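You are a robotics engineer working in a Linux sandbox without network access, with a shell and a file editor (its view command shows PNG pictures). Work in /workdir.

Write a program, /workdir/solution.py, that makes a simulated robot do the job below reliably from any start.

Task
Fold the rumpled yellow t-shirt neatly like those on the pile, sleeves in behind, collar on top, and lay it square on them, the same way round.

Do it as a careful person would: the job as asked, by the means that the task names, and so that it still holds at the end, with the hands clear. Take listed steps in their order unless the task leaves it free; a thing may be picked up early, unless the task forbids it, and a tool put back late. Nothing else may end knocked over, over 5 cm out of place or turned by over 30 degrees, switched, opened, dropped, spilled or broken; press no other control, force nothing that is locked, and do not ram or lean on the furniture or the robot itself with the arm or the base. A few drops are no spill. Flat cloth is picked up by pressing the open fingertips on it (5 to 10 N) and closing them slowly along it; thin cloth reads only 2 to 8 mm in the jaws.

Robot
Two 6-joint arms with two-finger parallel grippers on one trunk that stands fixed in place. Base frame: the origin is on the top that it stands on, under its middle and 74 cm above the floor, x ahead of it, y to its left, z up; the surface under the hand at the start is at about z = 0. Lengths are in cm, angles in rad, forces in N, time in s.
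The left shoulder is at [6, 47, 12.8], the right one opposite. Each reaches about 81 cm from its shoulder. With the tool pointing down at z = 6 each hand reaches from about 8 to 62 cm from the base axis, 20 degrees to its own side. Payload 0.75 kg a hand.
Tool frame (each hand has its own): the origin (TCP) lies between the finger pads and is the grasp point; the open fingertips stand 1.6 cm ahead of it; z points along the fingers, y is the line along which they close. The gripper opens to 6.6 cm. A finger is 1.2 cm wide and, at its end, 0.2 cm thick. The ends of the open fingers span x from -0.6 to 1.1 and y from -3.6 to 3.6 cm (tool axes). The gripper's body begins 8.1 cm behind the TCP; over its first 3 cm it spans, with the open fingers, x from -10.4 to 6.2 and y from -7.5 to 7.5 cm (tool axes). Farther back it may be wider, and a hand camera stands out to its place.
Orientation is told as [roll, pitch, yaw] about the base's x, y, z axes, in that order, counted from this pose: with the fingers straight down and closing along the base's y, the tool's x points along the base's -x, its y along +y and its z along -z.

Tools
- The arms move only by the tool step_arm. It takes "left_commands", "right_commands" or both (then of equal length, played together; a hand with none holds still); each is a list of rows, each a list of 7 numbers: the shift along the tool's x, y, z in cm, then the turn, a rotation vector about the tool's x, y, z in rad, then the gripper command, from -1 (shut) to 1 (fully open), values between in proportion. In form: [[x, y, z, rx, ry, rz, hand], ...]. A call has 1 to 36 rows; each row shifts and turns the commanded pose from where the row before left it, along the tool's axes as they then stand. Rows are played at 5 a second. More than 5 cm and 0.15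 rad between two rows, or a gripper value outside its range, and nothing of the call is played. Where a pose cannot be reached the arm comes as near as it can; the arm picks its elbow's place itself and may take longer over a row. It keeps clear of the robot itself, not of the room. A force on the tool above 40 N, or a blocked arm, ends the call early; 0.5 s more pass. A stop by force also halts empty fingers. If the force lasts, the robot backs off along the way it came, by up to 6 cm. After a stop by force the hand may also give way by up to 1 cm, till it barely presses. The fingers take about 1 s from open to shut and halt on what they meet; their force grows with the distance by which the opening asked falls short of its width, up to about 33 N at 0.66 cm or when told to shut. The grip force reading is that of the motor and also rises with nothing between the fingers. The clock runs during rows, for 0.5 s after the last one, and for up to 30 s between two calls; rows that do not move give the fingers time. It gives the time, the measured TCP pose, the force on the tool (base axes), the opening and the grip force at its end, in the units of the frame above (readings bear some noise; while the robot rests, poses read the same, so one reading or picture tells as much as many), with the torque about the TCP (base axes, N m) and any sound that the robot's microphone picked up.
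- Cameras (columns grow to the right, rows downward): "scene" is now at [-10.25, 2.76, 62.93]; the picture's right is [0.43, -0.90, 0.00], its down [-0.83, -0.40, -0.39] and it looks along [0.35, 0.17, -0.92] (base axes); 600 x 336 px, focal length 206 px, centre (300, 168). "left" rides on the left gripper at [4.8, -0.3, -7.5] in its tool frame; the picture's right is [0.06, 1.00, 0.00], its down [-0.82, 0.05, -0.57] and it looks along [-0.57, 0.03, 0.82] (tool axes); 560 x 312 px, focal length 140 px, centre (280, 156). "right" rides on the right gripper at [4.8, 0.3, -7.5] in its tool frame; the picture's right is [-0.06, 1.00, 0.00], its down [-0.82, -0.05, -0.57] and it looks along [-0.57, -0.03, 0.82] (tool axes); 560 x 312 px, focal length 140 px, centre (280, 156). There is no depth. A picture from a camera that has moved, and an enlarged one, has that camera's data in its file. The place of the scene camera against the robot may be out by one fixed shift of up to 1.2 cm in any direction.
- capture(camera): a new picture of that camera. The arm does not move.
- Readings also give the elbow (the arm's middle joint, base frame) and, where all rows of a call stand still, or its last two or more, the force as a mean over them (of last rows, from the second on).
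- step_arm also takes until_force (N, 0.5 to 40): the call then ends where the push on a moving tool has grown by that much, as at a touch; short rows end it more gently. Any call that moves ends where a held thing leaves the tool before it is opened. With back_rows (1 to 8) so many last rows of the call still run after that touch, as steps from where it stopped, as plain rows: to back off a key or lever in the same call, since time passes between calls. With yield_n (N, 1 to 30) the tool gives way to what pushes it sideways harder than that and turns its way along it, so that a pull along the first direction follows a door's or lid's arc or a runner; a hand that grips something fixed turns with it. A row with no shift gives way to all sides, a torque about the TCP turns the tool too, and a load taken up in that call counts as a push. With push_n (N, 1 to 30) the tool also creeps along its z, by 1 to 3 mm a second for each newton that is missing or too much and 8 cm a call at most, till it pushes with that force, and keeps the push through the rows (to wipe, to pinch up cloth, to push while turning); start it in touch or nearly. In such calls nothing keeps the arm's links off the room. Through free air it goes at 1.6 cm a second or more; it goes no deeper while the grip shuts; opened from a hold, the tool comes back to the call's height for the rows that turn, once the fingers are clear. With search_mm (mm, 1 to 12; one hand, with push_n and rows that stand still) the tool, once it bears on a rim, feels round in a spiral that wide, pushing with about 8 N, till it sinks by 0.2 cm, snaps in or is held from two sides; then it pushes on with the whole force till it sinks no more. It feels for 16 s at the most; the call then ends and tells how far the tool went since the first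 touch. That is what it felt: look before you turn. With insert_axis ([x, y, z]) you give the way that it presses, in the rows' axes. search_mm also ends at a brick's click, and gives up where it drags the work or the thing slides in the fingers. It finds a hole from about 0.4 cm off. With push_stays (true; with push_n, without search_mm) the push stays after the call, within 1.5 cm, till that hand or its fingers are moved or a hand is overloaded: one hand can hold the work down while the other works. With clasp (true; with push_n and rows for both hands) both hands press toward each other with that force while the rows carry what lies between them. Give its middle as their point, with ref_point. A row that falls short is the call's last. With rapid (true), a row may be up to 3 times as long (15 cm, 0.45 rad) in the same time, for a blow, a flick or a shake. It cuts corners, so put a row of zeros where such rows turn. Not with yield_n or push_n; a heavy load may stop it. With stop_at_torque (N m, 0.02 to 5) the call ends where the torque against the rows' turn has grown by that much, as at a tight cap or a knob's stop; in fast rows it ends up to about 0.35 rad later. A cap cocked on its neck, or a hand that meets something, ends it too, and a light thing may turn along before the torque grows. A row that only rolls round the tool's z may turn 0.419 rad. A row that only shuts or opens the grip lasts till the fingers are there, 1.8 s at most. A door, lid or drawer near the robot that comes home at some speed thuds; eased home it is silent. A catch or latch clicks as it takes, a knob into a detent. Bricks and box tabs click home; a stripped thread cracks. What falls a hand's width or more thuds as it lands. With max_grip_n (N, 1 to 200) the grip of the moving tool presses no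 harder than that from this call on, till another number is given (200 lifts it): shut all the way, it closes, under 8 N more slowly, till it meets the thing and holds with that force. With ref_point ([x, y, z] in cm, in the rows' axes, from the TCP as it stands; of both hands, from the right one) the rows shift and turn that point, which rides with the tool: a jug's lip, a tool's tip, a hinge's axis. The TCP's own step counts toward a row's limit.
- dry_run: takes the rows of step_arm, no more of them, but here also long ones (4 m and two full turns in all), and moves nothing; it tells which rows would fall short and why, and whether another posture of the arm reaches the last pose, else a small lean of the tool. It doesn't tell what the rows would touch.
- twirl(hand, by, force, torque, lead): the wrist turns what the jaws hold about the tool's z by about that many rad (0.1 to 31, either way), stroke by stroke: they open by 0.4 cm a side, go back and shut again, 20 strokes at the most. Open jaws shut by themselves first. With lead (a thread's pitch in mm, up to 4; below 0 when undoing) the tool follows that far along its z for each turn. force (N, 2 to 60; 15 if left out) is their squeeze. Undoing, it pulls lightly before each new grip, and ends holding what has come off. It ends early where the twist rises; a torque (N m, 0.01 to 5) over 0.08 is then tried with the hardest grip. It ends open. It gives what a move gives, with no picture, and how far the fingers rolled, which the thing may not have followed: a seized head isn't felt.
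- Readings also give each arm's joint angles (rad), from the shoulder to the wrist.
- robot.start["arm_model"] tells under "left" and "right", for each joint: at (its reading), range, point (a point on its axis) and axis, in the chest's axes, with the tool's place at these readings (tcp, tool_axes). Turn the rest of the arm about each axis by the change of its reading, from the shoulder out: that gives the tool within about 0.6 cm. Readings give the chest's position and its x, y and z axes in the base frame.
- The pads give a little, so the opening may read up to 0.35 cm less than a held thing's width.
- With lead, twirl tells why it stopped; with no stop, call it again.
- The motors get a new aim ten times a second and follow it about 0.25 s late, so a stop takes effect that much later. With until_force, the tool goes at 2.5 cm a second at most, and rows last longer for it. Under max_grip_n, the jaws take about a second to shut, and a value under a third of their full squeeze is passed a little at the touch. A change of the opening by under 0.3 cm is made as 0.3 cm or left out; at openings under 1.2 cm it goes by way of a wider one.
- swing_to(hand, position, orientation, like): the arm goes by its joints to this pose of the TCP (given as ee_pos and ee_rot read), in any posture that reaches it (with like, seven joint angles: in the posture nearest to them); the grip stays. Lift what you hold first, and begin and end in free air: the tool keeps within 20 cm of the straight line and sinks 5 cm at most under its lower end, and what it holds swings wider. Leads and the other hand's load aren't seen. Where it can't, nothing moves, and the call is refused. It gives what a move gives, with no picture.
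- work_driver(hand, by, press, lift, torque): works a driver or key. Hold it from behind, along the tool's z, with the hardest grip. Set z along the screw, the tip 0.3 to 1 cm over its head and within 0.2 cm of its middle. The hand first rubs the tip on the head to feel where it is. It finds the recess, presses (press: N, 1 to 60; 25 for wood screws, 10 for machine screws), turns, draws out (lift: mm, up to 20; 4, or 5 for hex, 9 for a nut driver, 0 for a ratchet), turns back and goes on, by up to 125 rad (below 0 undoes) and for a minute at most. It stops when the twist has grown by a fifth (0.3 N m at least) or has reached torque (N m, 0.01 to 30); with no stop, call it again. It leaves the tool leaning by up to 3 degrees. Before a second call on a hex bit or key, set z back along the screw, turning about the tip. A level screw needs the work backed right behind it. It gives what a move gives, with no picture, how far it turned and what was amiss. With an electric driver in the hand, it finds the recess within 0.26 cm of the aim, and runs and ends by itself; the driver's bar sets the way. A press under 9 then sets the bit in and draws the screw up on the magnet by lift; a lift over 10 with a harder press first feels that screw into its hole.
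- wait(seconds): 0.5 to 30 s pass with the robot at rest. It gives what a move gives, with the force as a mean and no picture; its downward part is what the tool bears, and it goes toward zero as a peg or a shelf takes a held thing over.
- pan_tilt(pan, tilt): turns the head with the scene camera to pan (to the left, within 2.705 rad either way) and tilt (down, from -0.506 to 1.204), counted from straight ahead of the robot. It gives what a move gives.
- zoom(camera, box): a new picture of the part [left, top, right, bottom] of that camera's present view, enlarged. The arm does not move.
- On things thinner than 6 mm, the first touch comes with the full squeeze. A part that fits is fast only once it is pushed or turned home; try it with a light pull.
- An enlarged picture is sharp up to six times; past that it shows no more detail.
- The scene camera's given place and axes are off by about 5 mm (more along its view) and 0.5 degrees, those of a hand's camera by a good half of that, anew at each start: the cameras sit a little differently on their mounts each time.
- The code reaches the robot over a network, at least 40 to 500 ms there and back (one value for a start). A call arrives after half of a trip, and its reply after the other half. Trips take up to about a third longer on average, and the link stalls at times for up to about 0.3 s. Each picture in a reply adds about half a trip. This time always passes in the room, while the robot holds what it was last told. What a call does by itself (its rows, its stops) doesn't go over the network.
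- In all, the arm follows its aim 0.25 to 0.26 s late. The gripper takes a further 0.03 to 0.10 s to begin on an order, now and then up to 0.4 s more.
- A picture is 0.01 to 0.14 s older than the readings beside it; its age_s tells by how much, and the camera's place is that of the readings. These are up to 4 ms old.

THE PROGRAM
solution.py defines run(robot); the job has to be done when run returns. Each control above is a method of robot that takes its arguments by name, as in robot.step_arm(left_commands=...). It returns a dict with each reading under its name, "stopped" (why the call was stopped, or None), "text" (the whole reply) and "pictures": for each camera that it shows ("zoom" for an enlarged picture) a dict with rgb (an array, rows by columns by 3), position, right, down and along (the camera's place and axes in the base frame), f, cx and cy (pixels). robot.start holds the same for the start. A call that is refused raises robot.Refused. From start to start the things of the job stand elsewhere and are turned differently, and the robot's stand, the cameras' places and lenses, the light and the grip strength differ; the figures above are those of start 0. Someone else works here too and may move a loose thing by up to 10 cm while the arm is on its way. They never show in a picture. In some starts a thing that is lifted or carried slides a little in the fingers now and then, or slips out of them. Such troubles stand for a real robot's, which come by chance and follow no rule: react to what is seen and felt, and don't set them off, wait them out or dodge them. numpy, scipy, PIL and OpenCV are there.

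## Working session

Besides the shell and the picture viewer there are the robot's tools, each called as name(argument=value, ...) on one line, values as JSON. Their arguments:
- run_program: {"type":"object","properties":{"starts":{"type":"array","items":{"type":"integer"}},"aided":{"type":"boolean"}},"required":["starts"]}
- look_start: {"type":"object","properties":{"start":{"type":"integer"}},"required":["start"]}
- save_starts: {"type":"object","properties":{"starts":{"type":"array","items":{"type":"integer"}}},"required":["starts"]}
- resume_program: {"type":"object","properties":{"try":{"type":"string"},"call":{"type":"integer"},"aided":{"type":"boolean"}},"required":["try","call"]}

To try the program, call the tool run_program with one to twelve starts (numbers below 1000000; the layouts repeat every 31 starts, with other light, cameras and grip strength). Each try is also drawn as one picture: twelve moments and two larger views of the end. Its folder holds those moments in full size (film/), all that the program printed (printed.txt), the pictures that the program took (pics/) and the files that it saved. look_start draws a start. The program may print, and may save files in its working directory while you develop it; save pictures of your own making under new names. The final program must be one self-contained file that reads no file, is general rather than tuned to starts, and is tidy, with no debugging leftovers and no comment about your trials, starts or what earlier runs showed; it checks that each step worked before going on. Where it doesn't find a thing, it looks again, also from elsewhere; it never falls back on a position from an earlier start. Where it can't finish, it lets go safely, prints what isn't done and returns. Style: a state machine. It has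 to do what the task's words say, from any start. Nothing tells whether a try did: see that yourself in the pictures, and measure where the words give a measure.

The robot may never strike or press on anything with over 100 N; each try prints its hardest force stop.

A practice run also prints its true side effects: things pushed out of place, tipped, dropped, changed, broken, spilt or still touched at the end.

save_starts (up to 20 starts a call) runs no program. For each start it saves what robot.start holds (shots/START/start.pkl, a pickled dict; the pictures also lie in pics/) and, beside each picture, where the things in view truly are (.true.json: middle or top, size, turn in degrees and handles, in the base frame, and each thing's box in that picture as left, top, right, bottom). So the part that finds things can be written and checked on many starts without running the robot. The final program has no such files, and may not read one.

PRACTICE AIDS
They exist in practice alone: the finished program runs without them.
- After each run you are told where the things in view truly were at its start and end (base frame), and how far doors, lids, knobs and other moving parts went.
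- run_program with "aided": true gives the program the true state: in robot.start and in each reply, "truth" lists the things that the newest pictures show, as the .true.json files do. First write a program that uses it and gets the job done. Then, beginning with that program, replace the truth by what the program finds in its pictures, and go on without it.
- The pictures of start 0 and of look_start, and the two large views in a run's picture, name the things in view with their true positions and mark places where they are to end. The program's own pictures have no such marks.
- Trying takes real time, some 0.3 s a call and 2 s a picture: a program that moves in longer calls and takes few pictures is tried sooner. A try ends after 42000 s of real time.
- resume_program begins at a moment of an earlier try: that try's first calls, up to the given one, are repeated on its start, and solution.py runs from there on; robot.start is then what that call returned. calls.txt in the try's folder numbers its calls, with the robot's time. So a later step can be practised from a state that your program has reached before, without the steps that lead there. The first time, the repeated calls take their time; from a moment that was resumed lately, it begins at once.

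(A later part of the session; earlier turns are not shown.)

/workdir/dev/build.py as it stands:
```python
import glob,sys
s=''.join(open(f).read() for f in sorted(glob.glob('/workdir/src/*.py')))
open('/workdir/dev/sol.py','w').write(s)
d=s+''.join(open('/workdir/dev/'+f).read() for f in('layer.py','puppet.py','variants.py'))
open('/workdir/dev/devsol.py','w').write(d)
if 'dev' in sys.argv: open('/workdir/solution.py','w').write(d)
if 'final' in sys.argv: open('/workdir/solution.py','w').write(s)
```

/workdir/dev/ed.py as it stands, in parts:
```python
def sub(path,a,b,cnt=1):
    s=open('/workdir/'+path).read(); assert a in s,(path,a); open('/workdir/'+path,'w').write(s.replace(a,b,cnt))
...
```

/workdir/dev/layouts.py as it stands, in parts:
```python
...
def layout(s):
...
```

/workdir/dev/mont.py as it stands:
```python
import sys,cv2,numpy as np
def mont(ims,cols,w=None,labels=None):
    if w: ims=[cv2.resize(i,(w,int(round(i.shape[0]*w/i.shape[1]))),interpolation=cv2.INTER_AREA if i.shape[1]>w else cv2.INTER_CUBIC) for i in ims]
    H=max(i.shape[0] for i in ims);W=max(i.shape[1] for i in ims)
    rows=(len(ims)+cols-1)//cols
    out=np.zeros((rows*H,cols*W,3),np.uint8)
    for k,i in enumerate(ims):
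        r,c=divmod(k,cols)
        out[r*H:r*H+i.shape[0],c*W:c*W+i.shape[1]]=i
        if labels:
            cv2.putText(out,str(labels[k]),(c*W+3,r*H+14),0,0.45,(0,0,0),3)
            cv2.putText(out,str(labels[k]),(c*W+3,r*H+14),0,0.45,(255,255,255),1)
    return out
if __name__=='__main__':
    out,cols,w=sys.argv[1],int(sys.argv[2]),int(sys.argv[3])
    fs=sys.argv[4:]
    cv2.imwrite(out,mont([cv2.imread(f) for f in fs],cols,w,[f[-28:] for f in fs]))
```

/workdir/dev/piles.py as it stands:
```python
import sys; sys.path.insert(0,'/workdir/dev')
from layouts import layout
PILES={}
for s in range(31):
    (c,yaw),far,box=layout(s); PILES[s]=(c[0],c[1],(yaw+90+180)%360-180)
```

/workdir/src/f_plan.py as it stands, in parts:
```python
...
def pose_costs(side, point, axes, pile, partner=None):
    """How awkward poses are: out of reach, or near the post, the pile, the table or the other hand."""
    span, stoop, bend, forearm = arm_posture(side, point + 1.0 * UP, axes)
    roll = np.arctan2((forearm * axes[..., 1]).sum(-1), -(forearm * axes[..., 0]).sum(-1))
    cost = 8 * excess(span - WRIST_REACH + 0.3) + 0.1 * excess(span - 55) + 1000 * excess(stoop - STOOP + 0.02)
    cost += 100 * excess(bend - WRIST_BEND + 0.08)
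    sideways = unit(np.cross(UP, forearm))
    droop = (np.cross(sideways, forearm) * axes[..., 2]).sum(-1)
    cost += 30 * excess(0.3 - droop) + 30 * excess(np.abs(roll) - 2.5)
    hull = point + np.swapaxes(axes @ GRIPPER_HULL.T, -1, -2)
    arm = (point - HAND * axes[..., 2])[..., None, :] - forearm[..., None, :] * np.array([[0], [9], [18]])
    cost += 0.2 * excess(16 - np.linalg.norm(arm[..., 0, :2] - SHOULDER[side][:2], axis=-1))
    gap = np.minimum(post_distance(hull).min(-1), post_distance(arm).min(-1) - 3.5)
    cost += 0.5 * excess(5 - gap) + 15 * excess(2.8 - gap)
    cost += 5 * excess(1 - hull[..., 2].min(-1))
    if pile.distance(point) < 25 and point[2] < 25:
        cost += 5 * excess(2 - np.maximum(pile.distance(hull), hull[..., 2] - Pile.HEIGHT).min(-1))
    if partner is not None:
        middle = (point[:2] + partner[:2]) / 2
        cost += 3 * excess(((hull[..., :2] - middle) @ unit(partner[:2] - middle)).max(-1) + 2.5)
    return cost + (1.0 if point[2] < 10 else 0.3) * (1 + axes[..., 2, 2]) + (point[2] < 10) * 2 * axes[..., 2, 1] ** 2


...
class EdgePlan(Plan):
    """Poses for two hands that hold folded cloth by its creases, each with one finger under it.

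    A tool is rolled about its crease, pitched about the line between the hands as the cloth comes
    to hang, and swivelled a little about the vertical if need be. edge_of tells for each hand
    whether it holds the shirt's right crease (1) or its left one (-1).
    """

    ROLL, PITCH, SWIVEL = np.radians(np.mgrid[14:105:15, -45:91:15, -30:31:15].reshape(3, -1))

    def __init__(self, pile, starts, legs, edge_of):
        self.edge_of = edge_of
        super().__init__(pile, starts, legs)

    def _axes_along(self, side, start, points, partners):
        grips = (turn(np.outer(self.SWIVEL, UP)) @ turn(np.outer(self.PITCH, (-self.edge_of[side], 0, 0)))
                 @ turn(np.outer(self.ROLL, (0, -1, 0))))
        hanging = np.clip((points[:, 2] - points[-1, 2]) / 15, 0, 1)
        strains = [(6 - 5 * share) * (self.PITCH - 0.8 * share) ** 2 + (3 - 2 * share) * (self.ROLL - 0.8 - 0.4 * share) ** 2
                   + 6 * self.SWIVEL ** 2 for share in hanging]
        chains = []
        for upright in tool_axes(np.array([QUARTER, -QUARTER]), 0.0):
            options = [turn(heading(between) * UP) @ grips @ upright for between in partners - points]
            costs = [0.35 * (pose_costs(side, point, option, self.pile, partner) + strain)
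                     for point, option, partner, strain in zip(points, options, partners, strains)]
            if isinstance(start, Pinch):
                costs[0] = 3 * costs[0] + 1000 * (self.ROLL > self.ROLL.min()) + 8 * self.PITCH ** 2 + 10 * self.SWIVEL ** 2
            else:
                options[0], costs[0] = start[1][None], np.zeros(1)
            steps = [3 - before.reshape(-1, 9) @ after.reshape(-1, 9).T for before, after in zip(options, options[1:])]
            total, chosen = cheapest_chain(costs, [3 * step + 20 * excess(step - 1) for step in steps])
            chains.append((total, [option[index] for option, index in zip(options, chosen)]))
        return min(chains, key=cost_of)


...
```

```bash
cd /workdir; cat dev/ed.py; python - <<'E'
import sys; sys.path.insert(0,'dev')
from ed import *
sub('src/f_plan.py','np.mgrid[14:105:15, -45:91:15, -30:31:15]','np.mgrid[18:105:14, -45:91:15, -30:31:15]')
sub('src/f_plan.py','+ 8 * self.PITCH ** 2 + 10 * self.SWIVEL ** 2','+ 20 * self.PITCH ** 2 + 30 * self.SWIVEL ** 2')
sub('src/f_plan.py','.max(-1) + 2.5)','.max(-1) + 2.0)')
E
python dev/build.py; python dev/t_edge.py 25,5,9,27 2>&1 | tail -20; python dev/build.py dev
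```

```text
def sub(path,a,b,cnt=1):
    s=open('/workdir/'+path).read(); assert a in s,(path,a); open('/workdir/'+path,'w').write(s.replace(a,b,cnt))
def between(path,a,b,new):
    s=open('/workdir/'+path).read(); i=s.index(a); j=s.index(b,i) if b else len(s); open('/workdir/'+path,'w').write(s[:i]+new+s[j:])
== 25 12.0
l 0 z0:18/0/0(1) z4:32/0/0(1) z14:32/15/0(0) z23:46/15/0(0) z24:46/15/0(0) z25:46/15/0(0) z26:60/15/0(0) z26:60/15/-15(0) z22:60/15/-15(0) z20:60/15/0(0) z16:60/15/0(0) z13:46/15/0(0) z10:46/15/0(0) z8:46/15/0(1)
r 1 z0:18/0/0(1) z4:32/0/0(1) z14:46/15/0(0) z23:60/15/0(0) z24:60/15/0(0) z25:60/15/0(0) z26:60/15/0(0) z26:60/15/15(1) z22:60/15/15(0) z20:60/15/0(0) z16:60/15/0(0) z13:46/15/0(0) z10:46/15/0(0) z8:46/15/0(1)
== 5 13.1
l 1 z0:18/0/0(1) z4:32/0/0(1) z14:46/0/0(0) z23:46/0/0(0) z24:46/0/0(0) z25:46/0/0(0) z26:60/0/0(0) z26:74/0/-15(1) z22:60/0/-15(1) z20:60/15/-15(0) z16:60/15/0(0) z13:46/15/0(0) z10:46/15/0(0) z8:46/15/0(1)
r 1 z0:18/0/0(1) z4:32/0/0(1) z14:46/15/0(0) z23:46/15/0(0) z24:46/15/0(0) z25:46/15/0(0) z26:46/15/0(0) z26:46/15/0(1) z22:60/15/0(0) z20:60/15/0(0) z16:60/15/0(0) z13:46/15/0(0) z10:46/15/0(0) z8:46/15/0(1)
== 9 11.2
l 0 z0:18/0/0(1) z4:32/0/0(1) z14:32/15/0(0) z23:46/15/0(0) z24:46/15/0(0) z25:46/15/0(0) z26:60/15/0(0) z26:60/15/0(1) z22:60/15/0(0) z20:60/15/0(0) z16:60/15/0(0) z13:46/15/0(0) z10:46/15/0(0) z8:46/15/0(1)
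r 1 z0:18/0/0(1) z4:32/0/0(1) z14:46/15/0(0) z23:60/15/0(0) z24:60/15/0(0) z25:60/15/0(0) z26:60/15/0(0) z26:60/15/15(1) z22:60/15/15(0) z20:60/15/0(0) z16:60/15/0(0) z13:46/15/0(0) z10:46/15/0(0) z8:46/15/0(1)
== 27 12.6
l 0 z0:18/0/0(1) z4:32/0/0(1) z14:32/15/0(0) z23:46/15/0(0) z24:46/15/0(0) z25:46/15/0(0) z26:46/15/0(0) z26:46/15/0(0) z22:46/15/0(0) z20:46/15/0(0) z16:46/15/0(0) z13:46/15/0(0) z10:46/15/0(0) z8:46/15/0(1)
r 1 z0:18/0/0(1) z4:32/0/0(1) z14:32/15/0(0) z23:32/30/0(0) z24:32/30/0(0) z25:32/30/0(0) z26:32/30/0(0) z26:32/30/0(0) z22:32/30/0(0) z20:18/30/0(0) z16:18/30/0(0) z13:18/15/0(2) z10:18/0/0(0) z8:18/0/0(0)
```

resume_program(try="017_start25", call=81, aided=true)

```text
start 25: the program ran to its end; ended at 228 s after 56 calls; force stops 0; side effects: none; picture: runs/019_start25/film.png
truly, at the start (base frame, cm): yellow t-shirt middle [7.6, 15.0, 2.6], its own corners (two of the hem, then the upper outer ends) [[9.4, 14.5, 0.1], [5.4, 19.9, 0.1], [2.9, 23.2, 0.5], [14.9, 8.4, 0.1]], the middle of its top edge [6.3, 26.4, 0.1], 24% lying open; folded yellow t-shirt middle [24.6, -21.5, 5.2], turned -68.0 degrees; folded yellow t-shirt middle [25.0, -21.2, 3.1], turned -67.0 degrees; folded yellow t-shirt middle [24.7, -21.8, 1.0], turned -69.0 degrees; lunch box lid middle [47.7, 56.9, 6.7], turned to -0.0 degrees (shut 0.0, open 105.0); lunch box middle [48.0, 57.0, 2.2], turned -78.0 degrees; water bottle middle [48.0, -85.0, 10.7], turned -78.0 degrees
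truly, at the end (base frame, cm): yellow t-shirt middle [17.5, -21.1, 6.4], its own corners (two of the hem, then the upper outer ends) [[4.5, -11.0, 1.6], [12.5, -11.5, 1.3], [19.8, -29.7, 6.3], [17.5, -22.4, 7.2]], the middle of its top edge [31.3, -19.5, 6.4], 33% lying open; lunch box lid middle [47.7, 56.9, 6.7], turned to -0.0 degrees (shut 0.0, open 105.0); lunch box middle [48.0, 57.0, 2.2], turned -78.0 degrees; folded yellow t-shirt middle [24.4, -22.7, 5.2], turned -70.0 degrees; folded yellow t-shirt middle [24.8, -22.6, 3.1], turned -69.0 degrees; folded yellow t-shirt middle [24.6, -23.2, 1.0], turned -71.0 degrees; water bottle middle [48.0, -85.0, 10.7], turned -78.0 degrees
truly, parts that move: lunch box lid turns from 0 (shut) to 105 (open) degrees: -0 at the start, -0 to -0 on the way, -0 at the end
```

```bash
cd /workdir; cat runs/019_start25/log.txt | cut -c1-330; ls runs/019_start25; cat dev/sheet.py
```

```text
{'resume': {'correction': [0.0795, 0.4793, 0.5153, -0.0002, -0.0028, -0.0043], 'last_move': 'FOLD_SECOND_SIDE', 'folded': [1, -1], 'laid_in': [48, 15, 0.45]}}
   pile [ 24.3 -21.5] 22 strips {'1l': (5.2, [33.0, 12.0], 38), '1r': (59.0, [19.0, 10.0], -68), '-1l': (7.5, [31.0, 17.0], 38), '-1r': (16.6, [35.0, 11.0], -45)}
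[4] 151s/11 look area 746 print 64 | folded (1, -1) len 42.8 top 1.4 hem(r 0.12 s 0.01) side-1(8.8..9.6 r 0.47 b 1.3) side1(7.6..8.4 r 0.06 b 0.1) print [  0.4 -13.2] wr 1
       truth  neck (-0.0 -0.3 0.2) own (-5.7 -42.4 0.2) (0.5 -41.9 0.2) (-8.2 -7.8 0.1) (3.7 -7.4 1.1) top 2.5 open 0.5 corners (7.5 0.3 0.6) (-10.2 -2.0 1.1) (-9.9 -41.6 0.8) (8.2 -41.4 0.9)
[4] 151s/11 FOLD_IN_HALF
   plan [0.0] 3.9 [] {'l': [(-63, 30), (-63, 36), (-53, 36)], 'r': [(-63, 10), (-63, 36), (-63, 12)]} 0.3s
     press l r=40 tilt=30 z2.6 F3>z0.8 F10>z0.7 F11 e[-0.3 -0.1] W0.52 11s
     press r r=55 tilt=10 z2.2 F3>z0.3 F7>z0.2 F9 e[-0.1  0.1] W0.37 11s
     carry [9] 165s/233 l [36.8 18.  11.4] lag[-0.6 -0.  -1.1] w0.48 q[ 0.6 -0.   2.1  0.6  0.7 -0.9] | r [42.6  5.8  9.3] lag[-1.  -0.1 -3.2] w0.33 q[0.9 0.7 1.1 0.3 0.9 1.9]
       truth hands(-0.8 -9.3 10.4) neck (-0.3 -0.7 0.2) own (-6.4 -24.4 0.2) (0.2 -24.5 0.2) (-8.2 -8.5 0.1) (3.5 -7.7 0.8) top 11.7 open 0.31 
     carry [12] 169s/352 l [11.2  5.4  8.2] lag[ 0.1  0.7 -0.8] w0.48 q[ 1.5 -0.   2.2 -0.5  0.4  0.8] | r [17.3 -7.5  8. ] lag[ 0.1 -0.1 -1. ] w0.33 q[1.2 0.2 1.8 0.2 1.  2.3]
       truth hands(-0.7 -37.9 8.1) neck (0.3 -21.0 0.2) own (-5.7 -36.0 0.2) (0.2 -34.8 0.1) (-7.3 -28.2 0.5) (3.9 -28.0 1.8) top 9.3 open 0.24 
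   TEXT 14 left hand out of reach, approached as far as the arm can: row 5 (row 5: the arm would meet the robot's body; short by 0.5 cm and 0.017 rad)
   SETBACK [14] 172s/459 l [6.9 2.3 2.1] w0.48 q[1.5 0.2 2.2 0.  0.2 0.6] | r [12.5 -9.9  2.4] w0.33 q[1.3 0.1 2.1 0.2 0.8 2.3]
fold_in_half: a hand fell short of its pose
[15] 172s/473 RECOVER
[24] 186s/952 look area 372 print 62 | folded (1, -1) len 20.4 top 1.3 hem(r 0.17 s 0.01) side-1(9.5..9.7 r 0.52 b 0.9) side1(8.6..8.8 r 0.07 b 0.1) print [  0.8 -12.6] wr 0
       truth  neck (0.5 0.4 0.2) own (-5.3 -12.8 0.2) (0.6 -12.1 0.1) (-6.6 -6.0 0.9) (4.4 -6.2 2.1) top 4.2 open 0.27 corners (8.8 0.4 0.6) (-9.5 -1.4 1.0) (-8.6 -19.3 1.3) (7.8 -19.8 1.7)
[24] 186s/952 LAY_ON_PILE
   plan [0.0, 0.0] 17.9 [] {'l': [(0.3, 0.0, -1.0), (0.7, 0.2, -0.7), (0.9, -0.1, -0.5), (0.7, 0.2, -0.7)], 'r': [(0.3, 0.0, -1.0), (0.7, 0.2, -0.7), (0.9, -0.1, -0.5), (0.7, 0.2, -0.7)]} 0.3s
     press l r=42 tilt=18 z4.7 F3>z3.7 F3>z1.0 F10>z0.7 F13 e[ 0.  -0.1] W0.52 10s
     press r r=47 tilt=18 z4.8 F3>z3.6 F4>z0.6 F10>z0.0 F10 e[ 0.4 -0.9] W0.33 10s
     carry [33] 200s/1337 l [13.7  4.8 21.8] lag[ 0.4  0.2 -1.4] w0.33 q[ 1.6 -0.2  2.  -0.8  0.9  2.3] | r [18.  -6.1 22.3] lag[-0.   0.2 -0.9] w0.30 q[ 1.  -0.2  2.   0.7  0.8  0.2]
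       truth hands(-22.5 0.1 22.0) neck (-21.8 6.1 18.4) own (-27.5 -1.6 0.2) (-21.9 -0.9 0.2) (-15.8 0.6 8.0) (-24.4 0.2 11.2) top 24.3 open 0.15 
   find_pile err 0.28 shift 1.6
     carry [39] 206s/1468 l [  8.1 -21.8  24.2] lag[ 0.1 -0.1 -1.5] w0.33 q[ 1.6  0.6  1.  -0.5  0.6  1.9] | r [ 12.5 -32.8  25.6] lag[-0.   0.  -0.1] w0.30 q[-0.1 -0.7  2.4  0.9  2.  -0.8]
       truth hands(0.0 -15.1 24.9) neck (0.4 -10.3 20.4) own (-17.6 -13.7 1.5) (-14.2 -7.8 0.9) (3.0 -9.7 12.8) (-2.3 -16.7 13.1) top 27.5 open 0.21 
     carry [43] 209s/1525 l [  8.1 -21.8  20.6] lag[ 0.1 -0.1 -1.1] w0.33 q[ 1.6  0.6  1.1 -0.7  0.5  2. ] | r [ 12.4 -32.8  21.7] lag[-0.1 -0.  -0. ] w0.30 q[-0.1 -0.6  2.5  0.9  1.9 -0.9]
       truth hands(0.0 -15.2 21.1) neck (0.1 -10.4 16.5) own (-17.9 -13.8 1.5) (-14.2 -7.5 1.1) (5.3 -9.9 8.3) (-2.8 -16.6 9.4) top 23.4 open 0.22 
     carry [45] 211s/1598 l [ 21.5 -15.7  12.8] lag[ 0.1  0.5 -1. ] w0.33 q[ 1.5  0.6  1.2 -0.7  0.7  2.1] | r [ 25.3 -27.4  12.3] lag[-0.7 -0.1 -0.5] w0.30 q[ 0.2 -0.3  2.4  0.9  1.2 -0.8]
       truth hands(-0.3 -0.8 12.5) neck (0.4 4.7 8.9) own (-17.9 -13.9 1.4) (-14.2 -7.8 1.2) (5.6 -9.0 6.3) (-2.2 -9.5 7.7) top 15.0 open 0.32 
     carry [47] 213s/1655 l [ 25.7 -14.9   9.2] lag[ 0.3  0.1 -0.2] w0.33 q[ 1.4  0.6  1.3 -0.7  0.5  2.1] | r [ 30.1 -25.7   8.5] lag[-0.7 -0.3 -0.4] w0.30 q[ 0.2 -0.   2.3  1.   1.1 -0.9]
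       truth hands(0.2 3.8 8.9) neck (0.8 7.3 6.4) own (-17.2 -14.3 1.6) (-13.7 -7.1 1.3) (5.9 -7.2 6.3) (-1.7 -6.5 7.1) top 11.3 open 0.33 
     laid [48] 213s/1666 l err[ 0.1 -0.3  0.8] w0.33 | r err[-0.  -0.1  0.1] w0.30
[50] 217s/1741 CHECK_PILE
       truth  neck (0.8 7.3 6.4) own (-17.2 -14.3 1.6) (-13.7 -7.1 1.3) (5.9 -7.2 6.3) (-1.8 -6.6 7.2) top 10.4 open 0.33 corners (-5.5 7.6 8.2) (-17.7 -17.3 1.6) (-10.2 -20.4 1.5) (9.7 6.0 7.4)
   END pile [24.27, -21.54, 0.39] State.DONE
[53] 221s/1750 DONE
The shirt lies folded on the pile.
FINISHED [56] 228s/1763 setbacks 1
calls.txt
d01_look_fold_in_half.png
d02_held.png
d03_held.png
d04_setback.png
d05_look_lay_on_pile.png
d06_grip.png
d07_grip_left.png
d08_grip_right.png
d09_held.png
d10_held_left.png
d11_held_right.png
d12_held.png
d13_held_left.png
d14_held_right.png
d15_held.png
d16_held.png
d17_held.png
d18_end.png
d19_side.png
film
film.png
log.txt
pics
printed.txt
solution.py
states.txt
times.txt
truth.txt
import sys,glob,cv2,numpy as np,re
sys.path.insert(0,'/workdir/dev')
from mont import mont
# sheet.py run starts(comma) regex cols width
run,starts,pat,cols,w=sys.argv[1],sys.argv[2].split(','),sys.argv[3],int(sys.argv[4]),int(sys.argv[5])
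ims=[];lab=[]
for s in starts:
    for f in sorted(glob.glob(f'/workdir/runs/{run}_start{s}/d[0-9]*.png')):
        n=f.split('/')[-1][1:-4]
        if re.search(pat,n): im=cv2.imread(f); ims.append(cv2.resize(im,(w,w),interpolation=cv2.INTER_AREA)); lab.append(f'{s}:{n}')
cv2.imwrite('/workdir/view/a.png',mont(ims,cols,None,lab)); print(len(ims))
```

```bash
cd /workdir; python dev/sheet.py 019 25 '.' 5 330
```

```text
19
```

View /workdir/view/a.png

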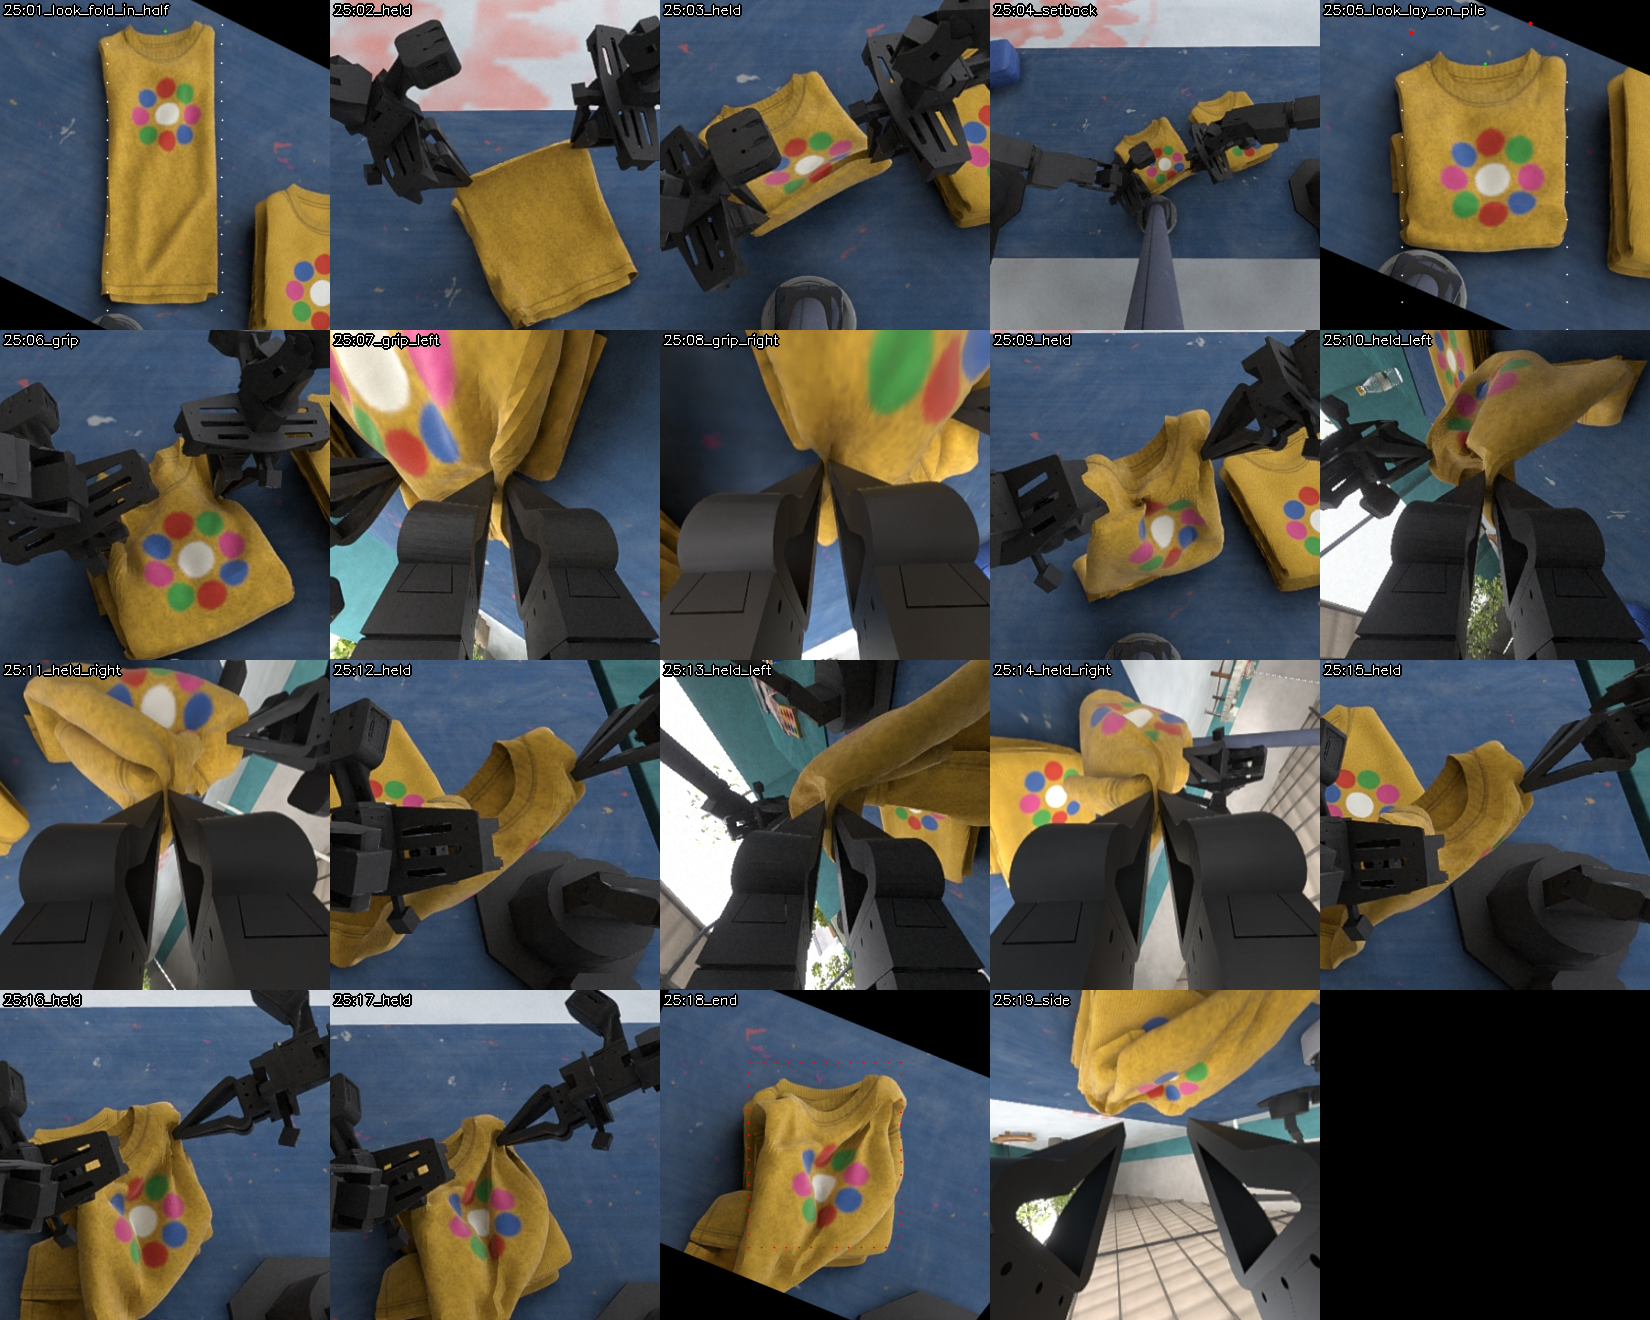

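```bash
cd /workdir; ls -d runs/014* runs/013* runs/016* | tr '\n' ' '; for d in runs/014* ; do echo $d; ls $d | grep '^d' | tr '\n' ' '; echo; done; grep -h -A14 '^BASE' runs/016_start25/solution.py | cut -c1-300
```

```text
runs/013_start1 runs/013_start14 runs/013_start16 runs/013_start18 runs/013_start24 runs/013_start25 runs/013_start28 runs/013_start3 runs/013_start30 runs/013_start4 runs/013_start5 runs/013_start9 runs/014_start25 runs/016_start19 runs/016_start21 runs/016_start25 runs/016_start26 runs/016_start27 runs/016_start28 runs/016_start29 runs/016_start30 runs/016_start5 runs/016_start7 runs/016_start8 runs/016_start9 runs/014_start25
```

```bash
cd /workdir; ls runs/014_start25 runs/014_start25/pics runs/014_start25/film; grep -n -A12 'BASE = ' runs/016_start25/solution.py | cut -c1-300; ls -d runs/015* | tr '\n' ' '; grep -n -A10 'BASE = ' runs/015_start25/solution.py | cut -c1-300; cat runs/014_start25/printed.txt | cut -c1-200 | tail -30
```

```text
runs/014_start25:
calls.txt
film
film.png
pics
printed.txt
solution.py

runs/014_start25/film:
00_0s.png
01_0s.png
02_5s.png
03_5s.png
04_13s.png
05_13s.png
06_18s.png
07_18s.png
08_24s.png
09_24s.png
10_24s.png
11_24s.png

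runs/014_start25/pics:
000_left.json
000_left.png
000_right.json
000_right.png
000_scene.json
000_scene.png
runs/015_start12 runs/015_start13 runs/015_start14 runs/015_start15 runs/015_start19 runs/015_start21 runs/015_start24 runs/015_start25 runs/015_start30 runs/015_start4 runs/015_start5 runs/015_start9 1937:BASE = dict(air=0, verbose=1, TIME_LIMIT=118, MOST_SETBACKS=2, refolds=3, lenient=1)
1938-HIGH = dict(HALF_FOLD_RISE=[(25.5, 4), (27, 10), (29, 17.5)], HALF_FOLD_SLOPE=[(24, 17.7), (18, 17), (12.5, 14), (7.5, 10), (3.2, 5.5), (0, 1.5)])
1939-LOW = dict(HALF_FOLD_TRAVEL=23.0, HALF_FOLD_RISE=[(25, 4), (29, 8.5), (35, 12)], HALF_FOLD_SLOPE=[(24, 12.3), (15, 12.3), (9, 12), (5.5, 9), (2.5, 5.3), (0, 1.5)])
1940-RIM, ASTRIDE, SWEPT = dict(outer=-0.3), dict(outer=1.0, PACKET_OPENING=5.0, roll=0.12), dict(sweep=(2.4, 3.0))
1941-VAR = {25: {}, 9: {**RIM}, 24: {**ASTRIDE, **SWEPT}, 4: {**HIGH, 'PACKET_OPENING': 5.8}, 5: {**LOW, **RIM, **SWEPT},
1942-       14: {**ASTRIDE}, 30: {**HIGH, **RIM}, 21: {**LOW, **ASTRIDE, 'roll': 0, **SWEPT}, 12: {**SWEPT, 'PACKET_OPENING': 3.6},
1943-       15: {**HIGH, **ASTRIDE, **SWEPT}, 19: {**LOW}, 13: {**RIM, 'PACKET_OPENING': 5.5}}
open 1.3 3.29
shut 0 1.7 0.0
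still 0.9 0.0
open 1.6 3.29
shut 0.002 2.3 0.0
still 1.0 0.0
open 1.6 3.29
shut 0.02 2.2 0.0
still 1.0 0.0
open 1.6 3.29
shut 0.06 1.7 0.0
still 1.0 0.0
open 1.2 3.29
shut 0.15 1.5 0.0
still 1.0 0.0
open 1.1 3.29
turn 1.5 0.0
```

```bash
cd /workdir; for s in 25 9 5 14 24 30 4; do echo $s $(ls runs/013_start$s | grep '^d' | tail -8 | tr '\n' ' '); done; head -1 runs/016_start*/log.txt | grep -v '^$' | paste - - | cut -c1-260; grep -H 'press\|LAY_ON\|SETBACK\|END' runs/016_start*/log.txt | grep -A6 'LAY_ON' | cut -c6-220 | grep -v LAY_ON
```

```text
25 d04_look_fold_second_side.png d05_look_lay_on_pile.png d06_above.png d07_above_left.png d08_above_right.png d09_onpile.png d10_end.png d11_side.png
9 d01_look_shake_out.png d02_look_lay_by_shoulders.png d03_setback.png d04_look_lay_by_shoulders.png d05_look_fold_first_side.png d06_look_fold_second_side.png d07_look_lay_on_pile.png
5 d01_look_shake_out.png
14 d01_look_shake_out.png
24 d01_look_shake_out.png d02_setback.png d03_look_shake_out.png d04_look_lay_by_shoulders.png d05_look_fold_first_side.png d06_look_fold_second_side.png
30 d01_look_shake_out.png
4 d01_look_shake_out.png
==> runs/016_start19/log.txt <==	(53, 4, 4, 0.5, 3, 5)
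==> runs/016_start21/log.txt <==	(35, 4.5, 3, 2, 3, 5)
==> runs/016_start25/log.txt <==	(45, 4, 3.5, 1, 3, 5)
==> runs/016_start26/log.txt <==	(22, 5, 1, 4, 5, 5)
==> runs/016_start27/log.txt <==	(22, 6, 1, 4, 5, 14)
==> runs/016_start28/log.txt <==	(3, 6, 0, 6.5, 9, 14)
==> runs/016_start29/log.txt <==	(35, 5.5, 3, 2, 3, 14)
==> runs/016_start30/log.txt <==	(8, 6, 0, 6, 9, 14)
==> runs/016_start5/log.txt <==	(3, 5.5, 0, 6, 9, 5)
==> runs/016_start7/log.txt <==	(45, 5, 3.5, 1, 3, 14)
==> runs/016_start8/log.txt <==	(53, 5, 4, 0.5, 3, 14)
==> runs/016_start9/log.txt <==	(8, 5.5, 0, 5.5, 9, 5)
```

```bash
cd /workdir; python dev/sheet.py 013 25 'd0[5-9]|1[01]_|05_|06_|07_|08_|09_' 4 400; cp view/a.png view/b.png; for s in 5 9 28 30 26 27; do echo == $s; cut -c1-250 runs/016_start$s/log.txt | head -14; done; ls runs/016_start9
```

```text
7
== 5
(3, 5.5, 0, 6, 9, 5)
cuff [19.3  7.5] P [21.1 11.7] d [-1.   0.1]
down e[0.8 0.  0.4] F[ 1.5  0.3 12.1] W5.53
shut e[ 1.6 -0.3  0.6] F[ 5.3 -4.7 13. ] W0.66
lifted e[ 0.5  0.7 -1. ] F[ 0.8 -0.4 -4.7] W0.32
== 9
(8, 5.5, 0, 5.5, 9, 5)
cuff [20.7 10.5] P [22.  14.9] d [-1. -0.]
down e[0.8 0.1 0.4] F[ 2.8 -1.7 11.1] W5.44
shut e[ 1.6 -0.2  0.8] F[ 5.7 -1.  17.7] W0.22
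lifted e[ 0.3  0.7 -1. ] F[ 0.3  2.1 -5.3] W0.20
== 28
(3, 6, 0, 6.5, 9, 14)
cuff [19.   2.2] P [20.7 15. ] d [-1. -0.]
down e[ 0.9 -0.3  0.9] F[ 0.1  4.4 19.7] W5.99
shut e[ 1.7 -0.5  1. ] F[ 6.5 -0.9 18.3] W0.79
lifted e[ 0.3  0.6 -0.8] F[ 1.5  0.9 -5.4] W0.32
== 30
(8, 6, 0, 6, 9, 14)
cuff [17.9 -0.8] P [20.5 12. ] d [-1.   0.1]
down e[0.6 0.1 0.4] F[ 0.2  1.7 11.5] W6.05
shut e[ 1.6 -0.4  0.8] F[ 6.  -3.8 13.5] W0.59
lifted e[ 0.3  0.7 -1.1] F[ 1.5 -0.4 -5.8] W0.58
== 26
(22, 5, 1, 4, 5, 5)
cuff [20.   6.3] P [20.6 10.9] d [-1.  -0.2]
down e[0.7 0.  0.5] F[ 1.1  3.1 16. ] W4.95
slid e[1.7 0.2 0.5] F[ 6.7  0.3 14.6] W4.98
shut e[ 1.5 -0.3  0.7] F[ 5.7 -1.  13.6] W0.18
lifted e[ 0.2  0.6 -1.2] F[ 0.5  0.3 -5.1] W0.18
== 27
(22, 6, 1, 4, 5, 14)
cuff [27.7  4. ] P [24.1 15.9] d [-0.9 -0.4]
down e[ 0.7 -0.   0.4] F[ 1.3  1.3 11.2] W5.97
slid e[1.6 0.3 0.4] F[7.  2.3 9.1] W6.04
shut e[ 0.8 -0.1  0.6] F[1.8 0.2 7.9] W0.23
lifted e[ 0.2  0.4 -0.8] F[ 0.4 -0.4 -5.2] W0.23
calls.txt
film
film.png
log.txt
pics
printed.txt
solution.py
strip.png
```

View /workdir/view/b.png

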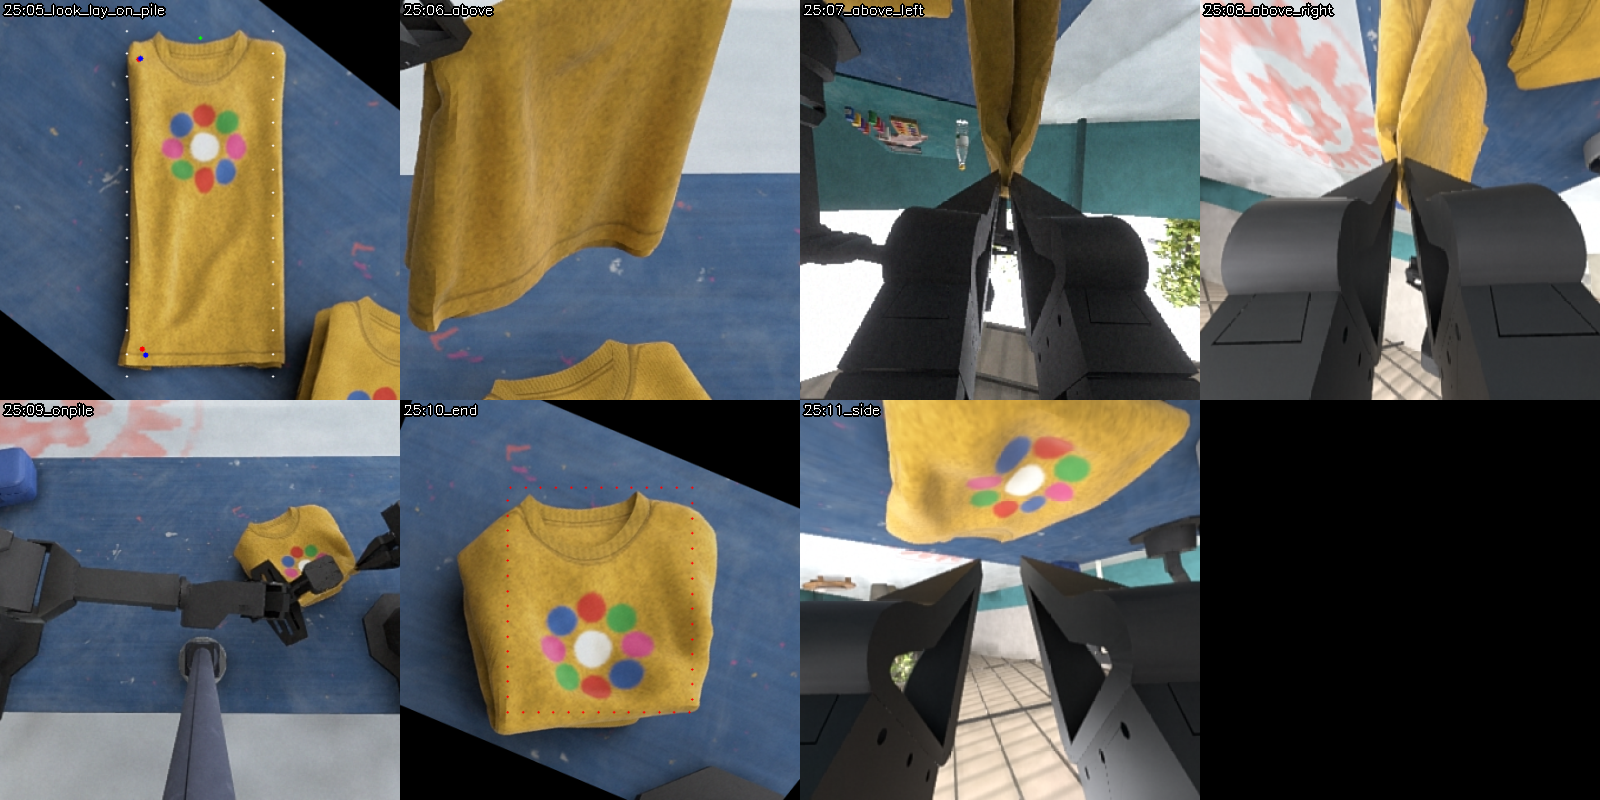

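```bash
cd /workdir; for s in 25 9 24 4 5 14 30 21 12 15 19 13; do echo "== $s $(head -1 runs/015_start$s/log.txt | cut -c1-60) ... $(head -1 runs/015_start$s/log.txt | rev | cut -c1-90 | rev)"; grep -A4 'LAY_ON_PILE' runs/015_start$s/log.txt | grep 'press\|carry' | cut -c1-150; done; python dev/sheet.py 015 24,14,15,21 'grip' 6 270
```

```text
== 25 {} ... 
     press l r=27 tilt=20 z3.9 F3>z0.7 F9>z0.7 F14>z0.5 F13 e[-0.  -0.4] W0.33>z4.0 F-5>z5.5 F-5>z3.5 F3>z0.8 F6>z0.7 F10>z0.6 F13>z0.5 F10 e[ 0.2 -0.
     press r r=56 tilt=20 z3.2 F3>z0.3 F4>z0.2 F12>z0.2 F13 e[-0.7  0.2] W0.33>z1.8 F-6>z3.3 F-4>z2.8 F0>z0.5 F4>z0.2 F7>z0.2 F15>z0.2 F14 e[-0.1  1. 
     carry [151] 248s/8580 l [13.3  8.4 20.4] lag[-0.   0.2 -0.6] w0.37 q[ 1.3 -0.2  1.8  0.1  1.1  0.2] | r [ 23.9 -10.2  20.2] lag[ 0.   0.4 -0.8] w
== 9 {'outer': -0.3} ... 
     press l r=30 tilt=25 z3.8 F3>z0.8 F12>z0.7 F15>z0.7 F11 e[-0.4 -0.4] W0.42>z3.9 F-6>z5.5 F-5>z3.4 F5>z2.8 F5>z0.8 F9>z0.7 F13>z0.6 F10 e[-0.4 -0.
     press r r=60 tilt=45 z3.2 F3>z0.1 F4>z-0.0 F10>z-0.1 F12 e[-0.4  0.2] W0.30>z0.5 F-4>z2.2 F-4>z2.6 F1>z2.3 F3>z0.2 F3>z0.0 F8>z-0.1 F11 e[-0.6  0
     carry [156] 243s/8471 l [14.7  7.2 19.8] lag[ 0.2  0.6 -1.2] w0.44 q[ 1.4 -0.1  1.8 -0.1  1.1  0.6] | r [27.6 -8.7 20. ] lag[ 0.2  0.3 -1. ] w0.3
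== 24 {'outer': 1.0, 'PACKET_OPENING': 5.0, 'roll': 0.12, 'sweep': ... 
== 4 {'HALF_FOLD_RISE': [(25.5, 4), (27, 10), (29, 17.5)], 'HALF_ ... 
== 5 {'HALF_FOLD_TRAVEL': 23.0, 'HALF_FOLD_RISE': [(25, 4), (29,  ... 
     press l r=36 tilt=30 z3.7 F3>z0.8 F8>z0.8 F13>z0.8 F9 e[-0.  -0.4] W0.35>z3.8 F-5>z5.3 F-5>z3.4 F2>z0.9 F5>z0.8 F11>z0.8 F11 e[ 0.1 -1. ] W0.35>z
     press r r=57 tilt=30 z2.7 F2>z0.6 F7>z0.6 F13>z0.5 F14 e[-0.3  0.2] W0.35>z1.7 F-5>z3.3 F-5>z2.6 F2>z0.6 F6>z0.6 F13>z0.4 F14 e[-0.4  0.3] W0.42>
     carry [139] 240s/8684 l [15.4  1.4 20.4] lag[ 0.3  0.5 -0.6] w0.49 q[ 1.4 -0.   1.8 -0.2  0.8  0.7] | r [ 25.9 -10.5  19.9] lag[-0.1  0.3 -1.2] w
== 14 {'outer': 1.0, 'PACKET_OPENING': 5.0, 'roll': 0.12} ... 
== 30 {'HALF_FOLD_RISE': [(25.5, 4), (27, 10), (29, 17.5)], 'HALF_ ... 
     press l r=37 tilt=25 z3.6 F3>z0.8 F10>z0.7 F9 e[-0.  -0.2] W0.59>z3.8 F-5>z5.4 F-5>z3.2 F2>z1.0 F6>z0.7 F11>z0.8 F12 e[ 0.4 -1. ] W0.67>z3.7 F-5>
     press r r=59 tilt=30 z3.3 F3>z0.5 F8>z0.5 F13 e[-0.1  0.3] W0.22>z1.9 F-4>z3.4 F-4>z2.9 F0>z0.6 F4>z0.5 F10>z0.5 F15 e[-0.1  0.8] W0.29>z1.3 F-4>
     carry [134] 256s/8948 l [21.1 10.5 20.3] lag[ 0.2  0.3 -0.7] w0.47 q[ 1.1 -0.1  1.8  0.2  1.1 -0.2] | r [27.1 -7.9 20. ] lag[ 0.6 -0.1 -1. ] w0.2
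== 21 {'HALF_FOLD_TRAVEL': 23.0, 'HALF_FOLD_RISE': [(25, 4), (29,  ... 
     press l r=50 tilt=25 z3.3 F4>z0.5 F6>z0.4 F16>z0.5 F12 e[-0.4  0.3] W0.14>z2.7 F-5>z4.1 F-4>z3.1 F2>z0.4 F2>z0.3 F13>z0.3 F17 e[0.4 0.2] W0.82>z2
     press r r=49 tilt=25 z3.5 F2>z0.3 F6>z0.3 F18>z0.3 F10 e[-0.4  0.1] W0.00>z2.9 F-5>z4.3 F-5>z3.1 F1>z0.7 F4>z0.5 F11>z0.5 F15 e[0.2 1. ] W0.00>z2
     carry [136] 241s/8345 l [22.7  1.7 19.3] lag[-0.2 -0.1 -1.8] w0.34 q[ 1.1  0.3  1.2  0.4  1.5 -1.2] | r [ 11.2 -13.7  20.5] lag[ 0.2  0.1 -0.5] w
== 12 {'sweep': (2.4, 3.0), 'PACKET_OPENING': 3.6} ... 
== 15 {'HALF_FOLD_RISE': [(25.5, 4), (27, 10), (29, 17.5)], 'HALF_ ... 
== 19 {'HALF_FOLD_TRAVEL': 23.0, 'HALF_FOLD_RISE': [(25, 4), (29,  ... 
     press l r=51 tilt=25 z3.1 F3>z0.6 F4>z0.4 F12>z0.3 F15 e[-0.3  0. ] W0.52>z2.2 F-5>z3.8 F-4>z3.0 F1>z0.6 F2>z0.3 F10>z0.3 F18 e[ 0.1 -0.4] W0.37>
     press r r=42 tilt=5 z3.3 F2>z0.4 F5>z0.3 F12>z0.3 F13 e[0.  0.2] W0.24>z3.3 F-4>z4.7 F-5>z3.2 F3>z0.5 F4>z0.3 F15>z0.3 F13 e[0.2 0.3] W0.28>z3.1 
     carry [122] 222s/7924 l [18.8 -1.5 19.5] lag[ 0.5 -0.1 -1.5] w0.35 q[ 1.   0.5  1.2  0.8  1.6 -1.4] | r [  7.6 -15.8  19.9] lag[ 0.3 -0.3 -1.1] w
== 13 {'outer': -0.3, 'PACKET_OPENING': 5.5} ... 
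12bash: rev: command not found
bash: rev: command not found
bash: rev: command not found
bash: rev: command not found
bash: rev: command not found
bash: rev: command not found
bash: rev: command not found
bash: rev: command not found
bash: rev: command not found
bash: rev: command not found
bash: rev: command not found
bash: rev: command not found
bash: rev: command not found
bash: rev: command not found
bash: rev: command not found
bash: rev: command not found
bash: rev: command not found
bash: rev: command not found
bash: rev: command not found
bash: rev: command not found
bash: rev: command not found
bash: rev: command not found
bash: rev: command not found
bash: rev: command not found
```

```bash
cd /workdir; grep -n 'PILE_SLOPE\|MID\|LAST' old/src013/*.py | cut -c1-220; sed -n '/def lay_on_pile/,/def check_pile/p' old/src013/i_job.py; grep -A8 LAY_ON_PILE runs/013_start25/log.txt | cut -c1-260; python - <<'E'
import sys; sys.path.insert(0,'dev')
from piles import *
from layouts import layout
for s in range(31): print(s,[round(x) for x in PILES[s]],layout(s)[1], end=' | ')
E
```

```text
    def lay_on_pile(self):
        """Lifts the strip by its middle, so that it folds in half, and lays it on the pile with the collar on top."""
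        trunk, frame, edge_of = self.trunk, self.trunk.frame, self.survey.edge_of
        level = trunk.top - self.HALF_DEPTH
        spots = {side: np.array([way * (trunk.reach(way, level) - self.HALF_INSET), level]) for side, way in edge_of.items()}
        held = {side: spots[side] + (0.4 * way, 0) for side, way in edge_of.items()}
        middle = (trunk.reach(1, level) - trunk.reach(-1, level)) / 2
        ends = {side: np.array([held[side][0] - middle, 0.9 - Pile.HALF_SIZE[1]]) for side in SIDES}
        rise = with_detour({side: lay_points(frame.world(held[side]), -frame.v, HALF_FOLD_RISE) for side in SIDES},
                           (0, 0, 0.4, 1))

        def legs_to_pile():
            lay = onto_pile(self.eyes.pile, ends)
            over = lift_points({side: rise[side][-1] for side in SIDES}, {side: lay[side][0] for side in SIDES})
            return [over, {side: lay[side][1:] for side in SIDES}]

        pinches = {side: Pinch(frame.world(spot), frame.angle, 0.5, 8) for side, spot in spots.items()}
        self._cheapest([(0, Plan(self.eyes.pile, pinches, [rise]))])
        plan = Plan(self.eyes.pile, pinches, [rise] + legs_to_pile(), 4.0)
        self.hands.pinch(plan.starts, self.HALF_OPENING)
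        self.last_move = State.LAY_ON_PILE
        self.hands.carry(plan.legs[0], 2.5)
        planned_for = self.eyes.pile
        self.eyes.capture()
        self.eyes.find_pile()
        if self.eyes.pile.shift_from(planned_for) > 2.5:
            plan = Plan(self.eyes.pile, dict(self.arms.aim), legs_to_pile(), 4.0)
        else:
            self.eyes.pile = planned_for
        self.hands.carry(plan.legs[-2], 2.8, rest=3)
        self.hands.lay(plan.legs[-1], 2.2, exact=2)
        self.hands.let_go(SIDES, self.RELEASE + 0.5, -self.SWEEP * self.eyes.pile.frame.v)
        return State.CHECK_PILE

    def check_pile(self):
[61] 147s/6375 LAY_ON_PILE
   plan [(0.0, 1.5)] [] {'l': [(-52, 30), (-52, 36)], 'r': [(118, 30), (118, 72)]}
     press l r=37 tilt=30 z3.8 lag0.7 F2 > z0.7 lag1.4 F16 > z0.7 lag1.3 F12 err [ 0.4 -0.8] w=0.63 4.7s
     press r r=59 tilt=30 z2.8 lag-0.3 F2 > z0.4 lag0.1 F3 > z0.1 lag0.1 F5 err [0.1 0.1] w=0.37 4.7s
     carry [66] 163s/6959 l [37.7 25.1 23.9] lag[-0.3 -0.1 -0.1] w0.59 q[ 0.4 -0.2  1.8  0.5  1.1 -0.7] | r [47.1 12.5 22.7] lag[-1.2  0.5 -1.3] w0.37 q[ 0.9  0.7  1.   0.9  0.4 -1.8]
   SLOW 68 step_arm 4.5 s sim 377 s real
     carry [68] 167s/7363 l [38.4 -6.2 29.5] lag[ 0.3  0.3 -0.7] w0.52 q[ 0.9  0.3  1.2  0.4  0.6 -0.4] | r [ 44.7 -21.5  29. ] lag[-0.1  0.4 -1.2] w0.33 q[ 0.4  0.1  1.4  0.5  1.3 -1.4]
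   SLOW 72 step_arm 5.1 s sim 486 s real
     carry [72] 172s/7945 l [ 17.  -15.5  10.9] lag[ 0.9  0.4 -0.3] w0.52 q[ 1.4  0.6  1.1 -0.2  0.8  0.4] | r [ 22.7 -31.2  11.4] lag[0.1 0.1 0.2] w0.33 q[ 0.2 -0.6  2.5  0.7  1.1 -1.9]
0 [23, -9, -1] 65 | 1 [11, 22, -164] 35 | 2 [23, -17, 4] 65 | 3 [13, 23, -180] 40 | 4 [24, -19, -22] 65 | 5 [23, -22, 32] 65 | 6 [24, -20, -27] 65 | 7 [11, -21, -32] 60 | 8 [23, -24, -24] 60 | 9 [27, -23, 17] 65 | 10 [20, 17, -154] 40 | 11 [20, -14, 17] 65 | 12 [30, -26, -12] 65 | 13 [29, -33, 33] 65 | 14 [30, -25, 8] 65 | 15 [14, -23, 2] 65 | 16 [29, -32, -19] 65 | 17 [29, -29, -30] 65 | 18 [2, 22, 165] 35 | 19 [6, -22, -6] 55 | 20 [26, -25, -25] 65 | 21 [11, -21, 16] 55 | 22 [18, -24, -18] 60 | 23 [23, 8, 179] 40 | 24 [14, -23, -2] 65 | 25 [25, -22, 22] 60 | 26 [11, -21, 30] 60 | 27 [18, -23, -7] 65 | 28 [22, -15, 25] 60 | 29 [6, -22, 1] 60 | 30 [21, -19, -30] 60 | 
```

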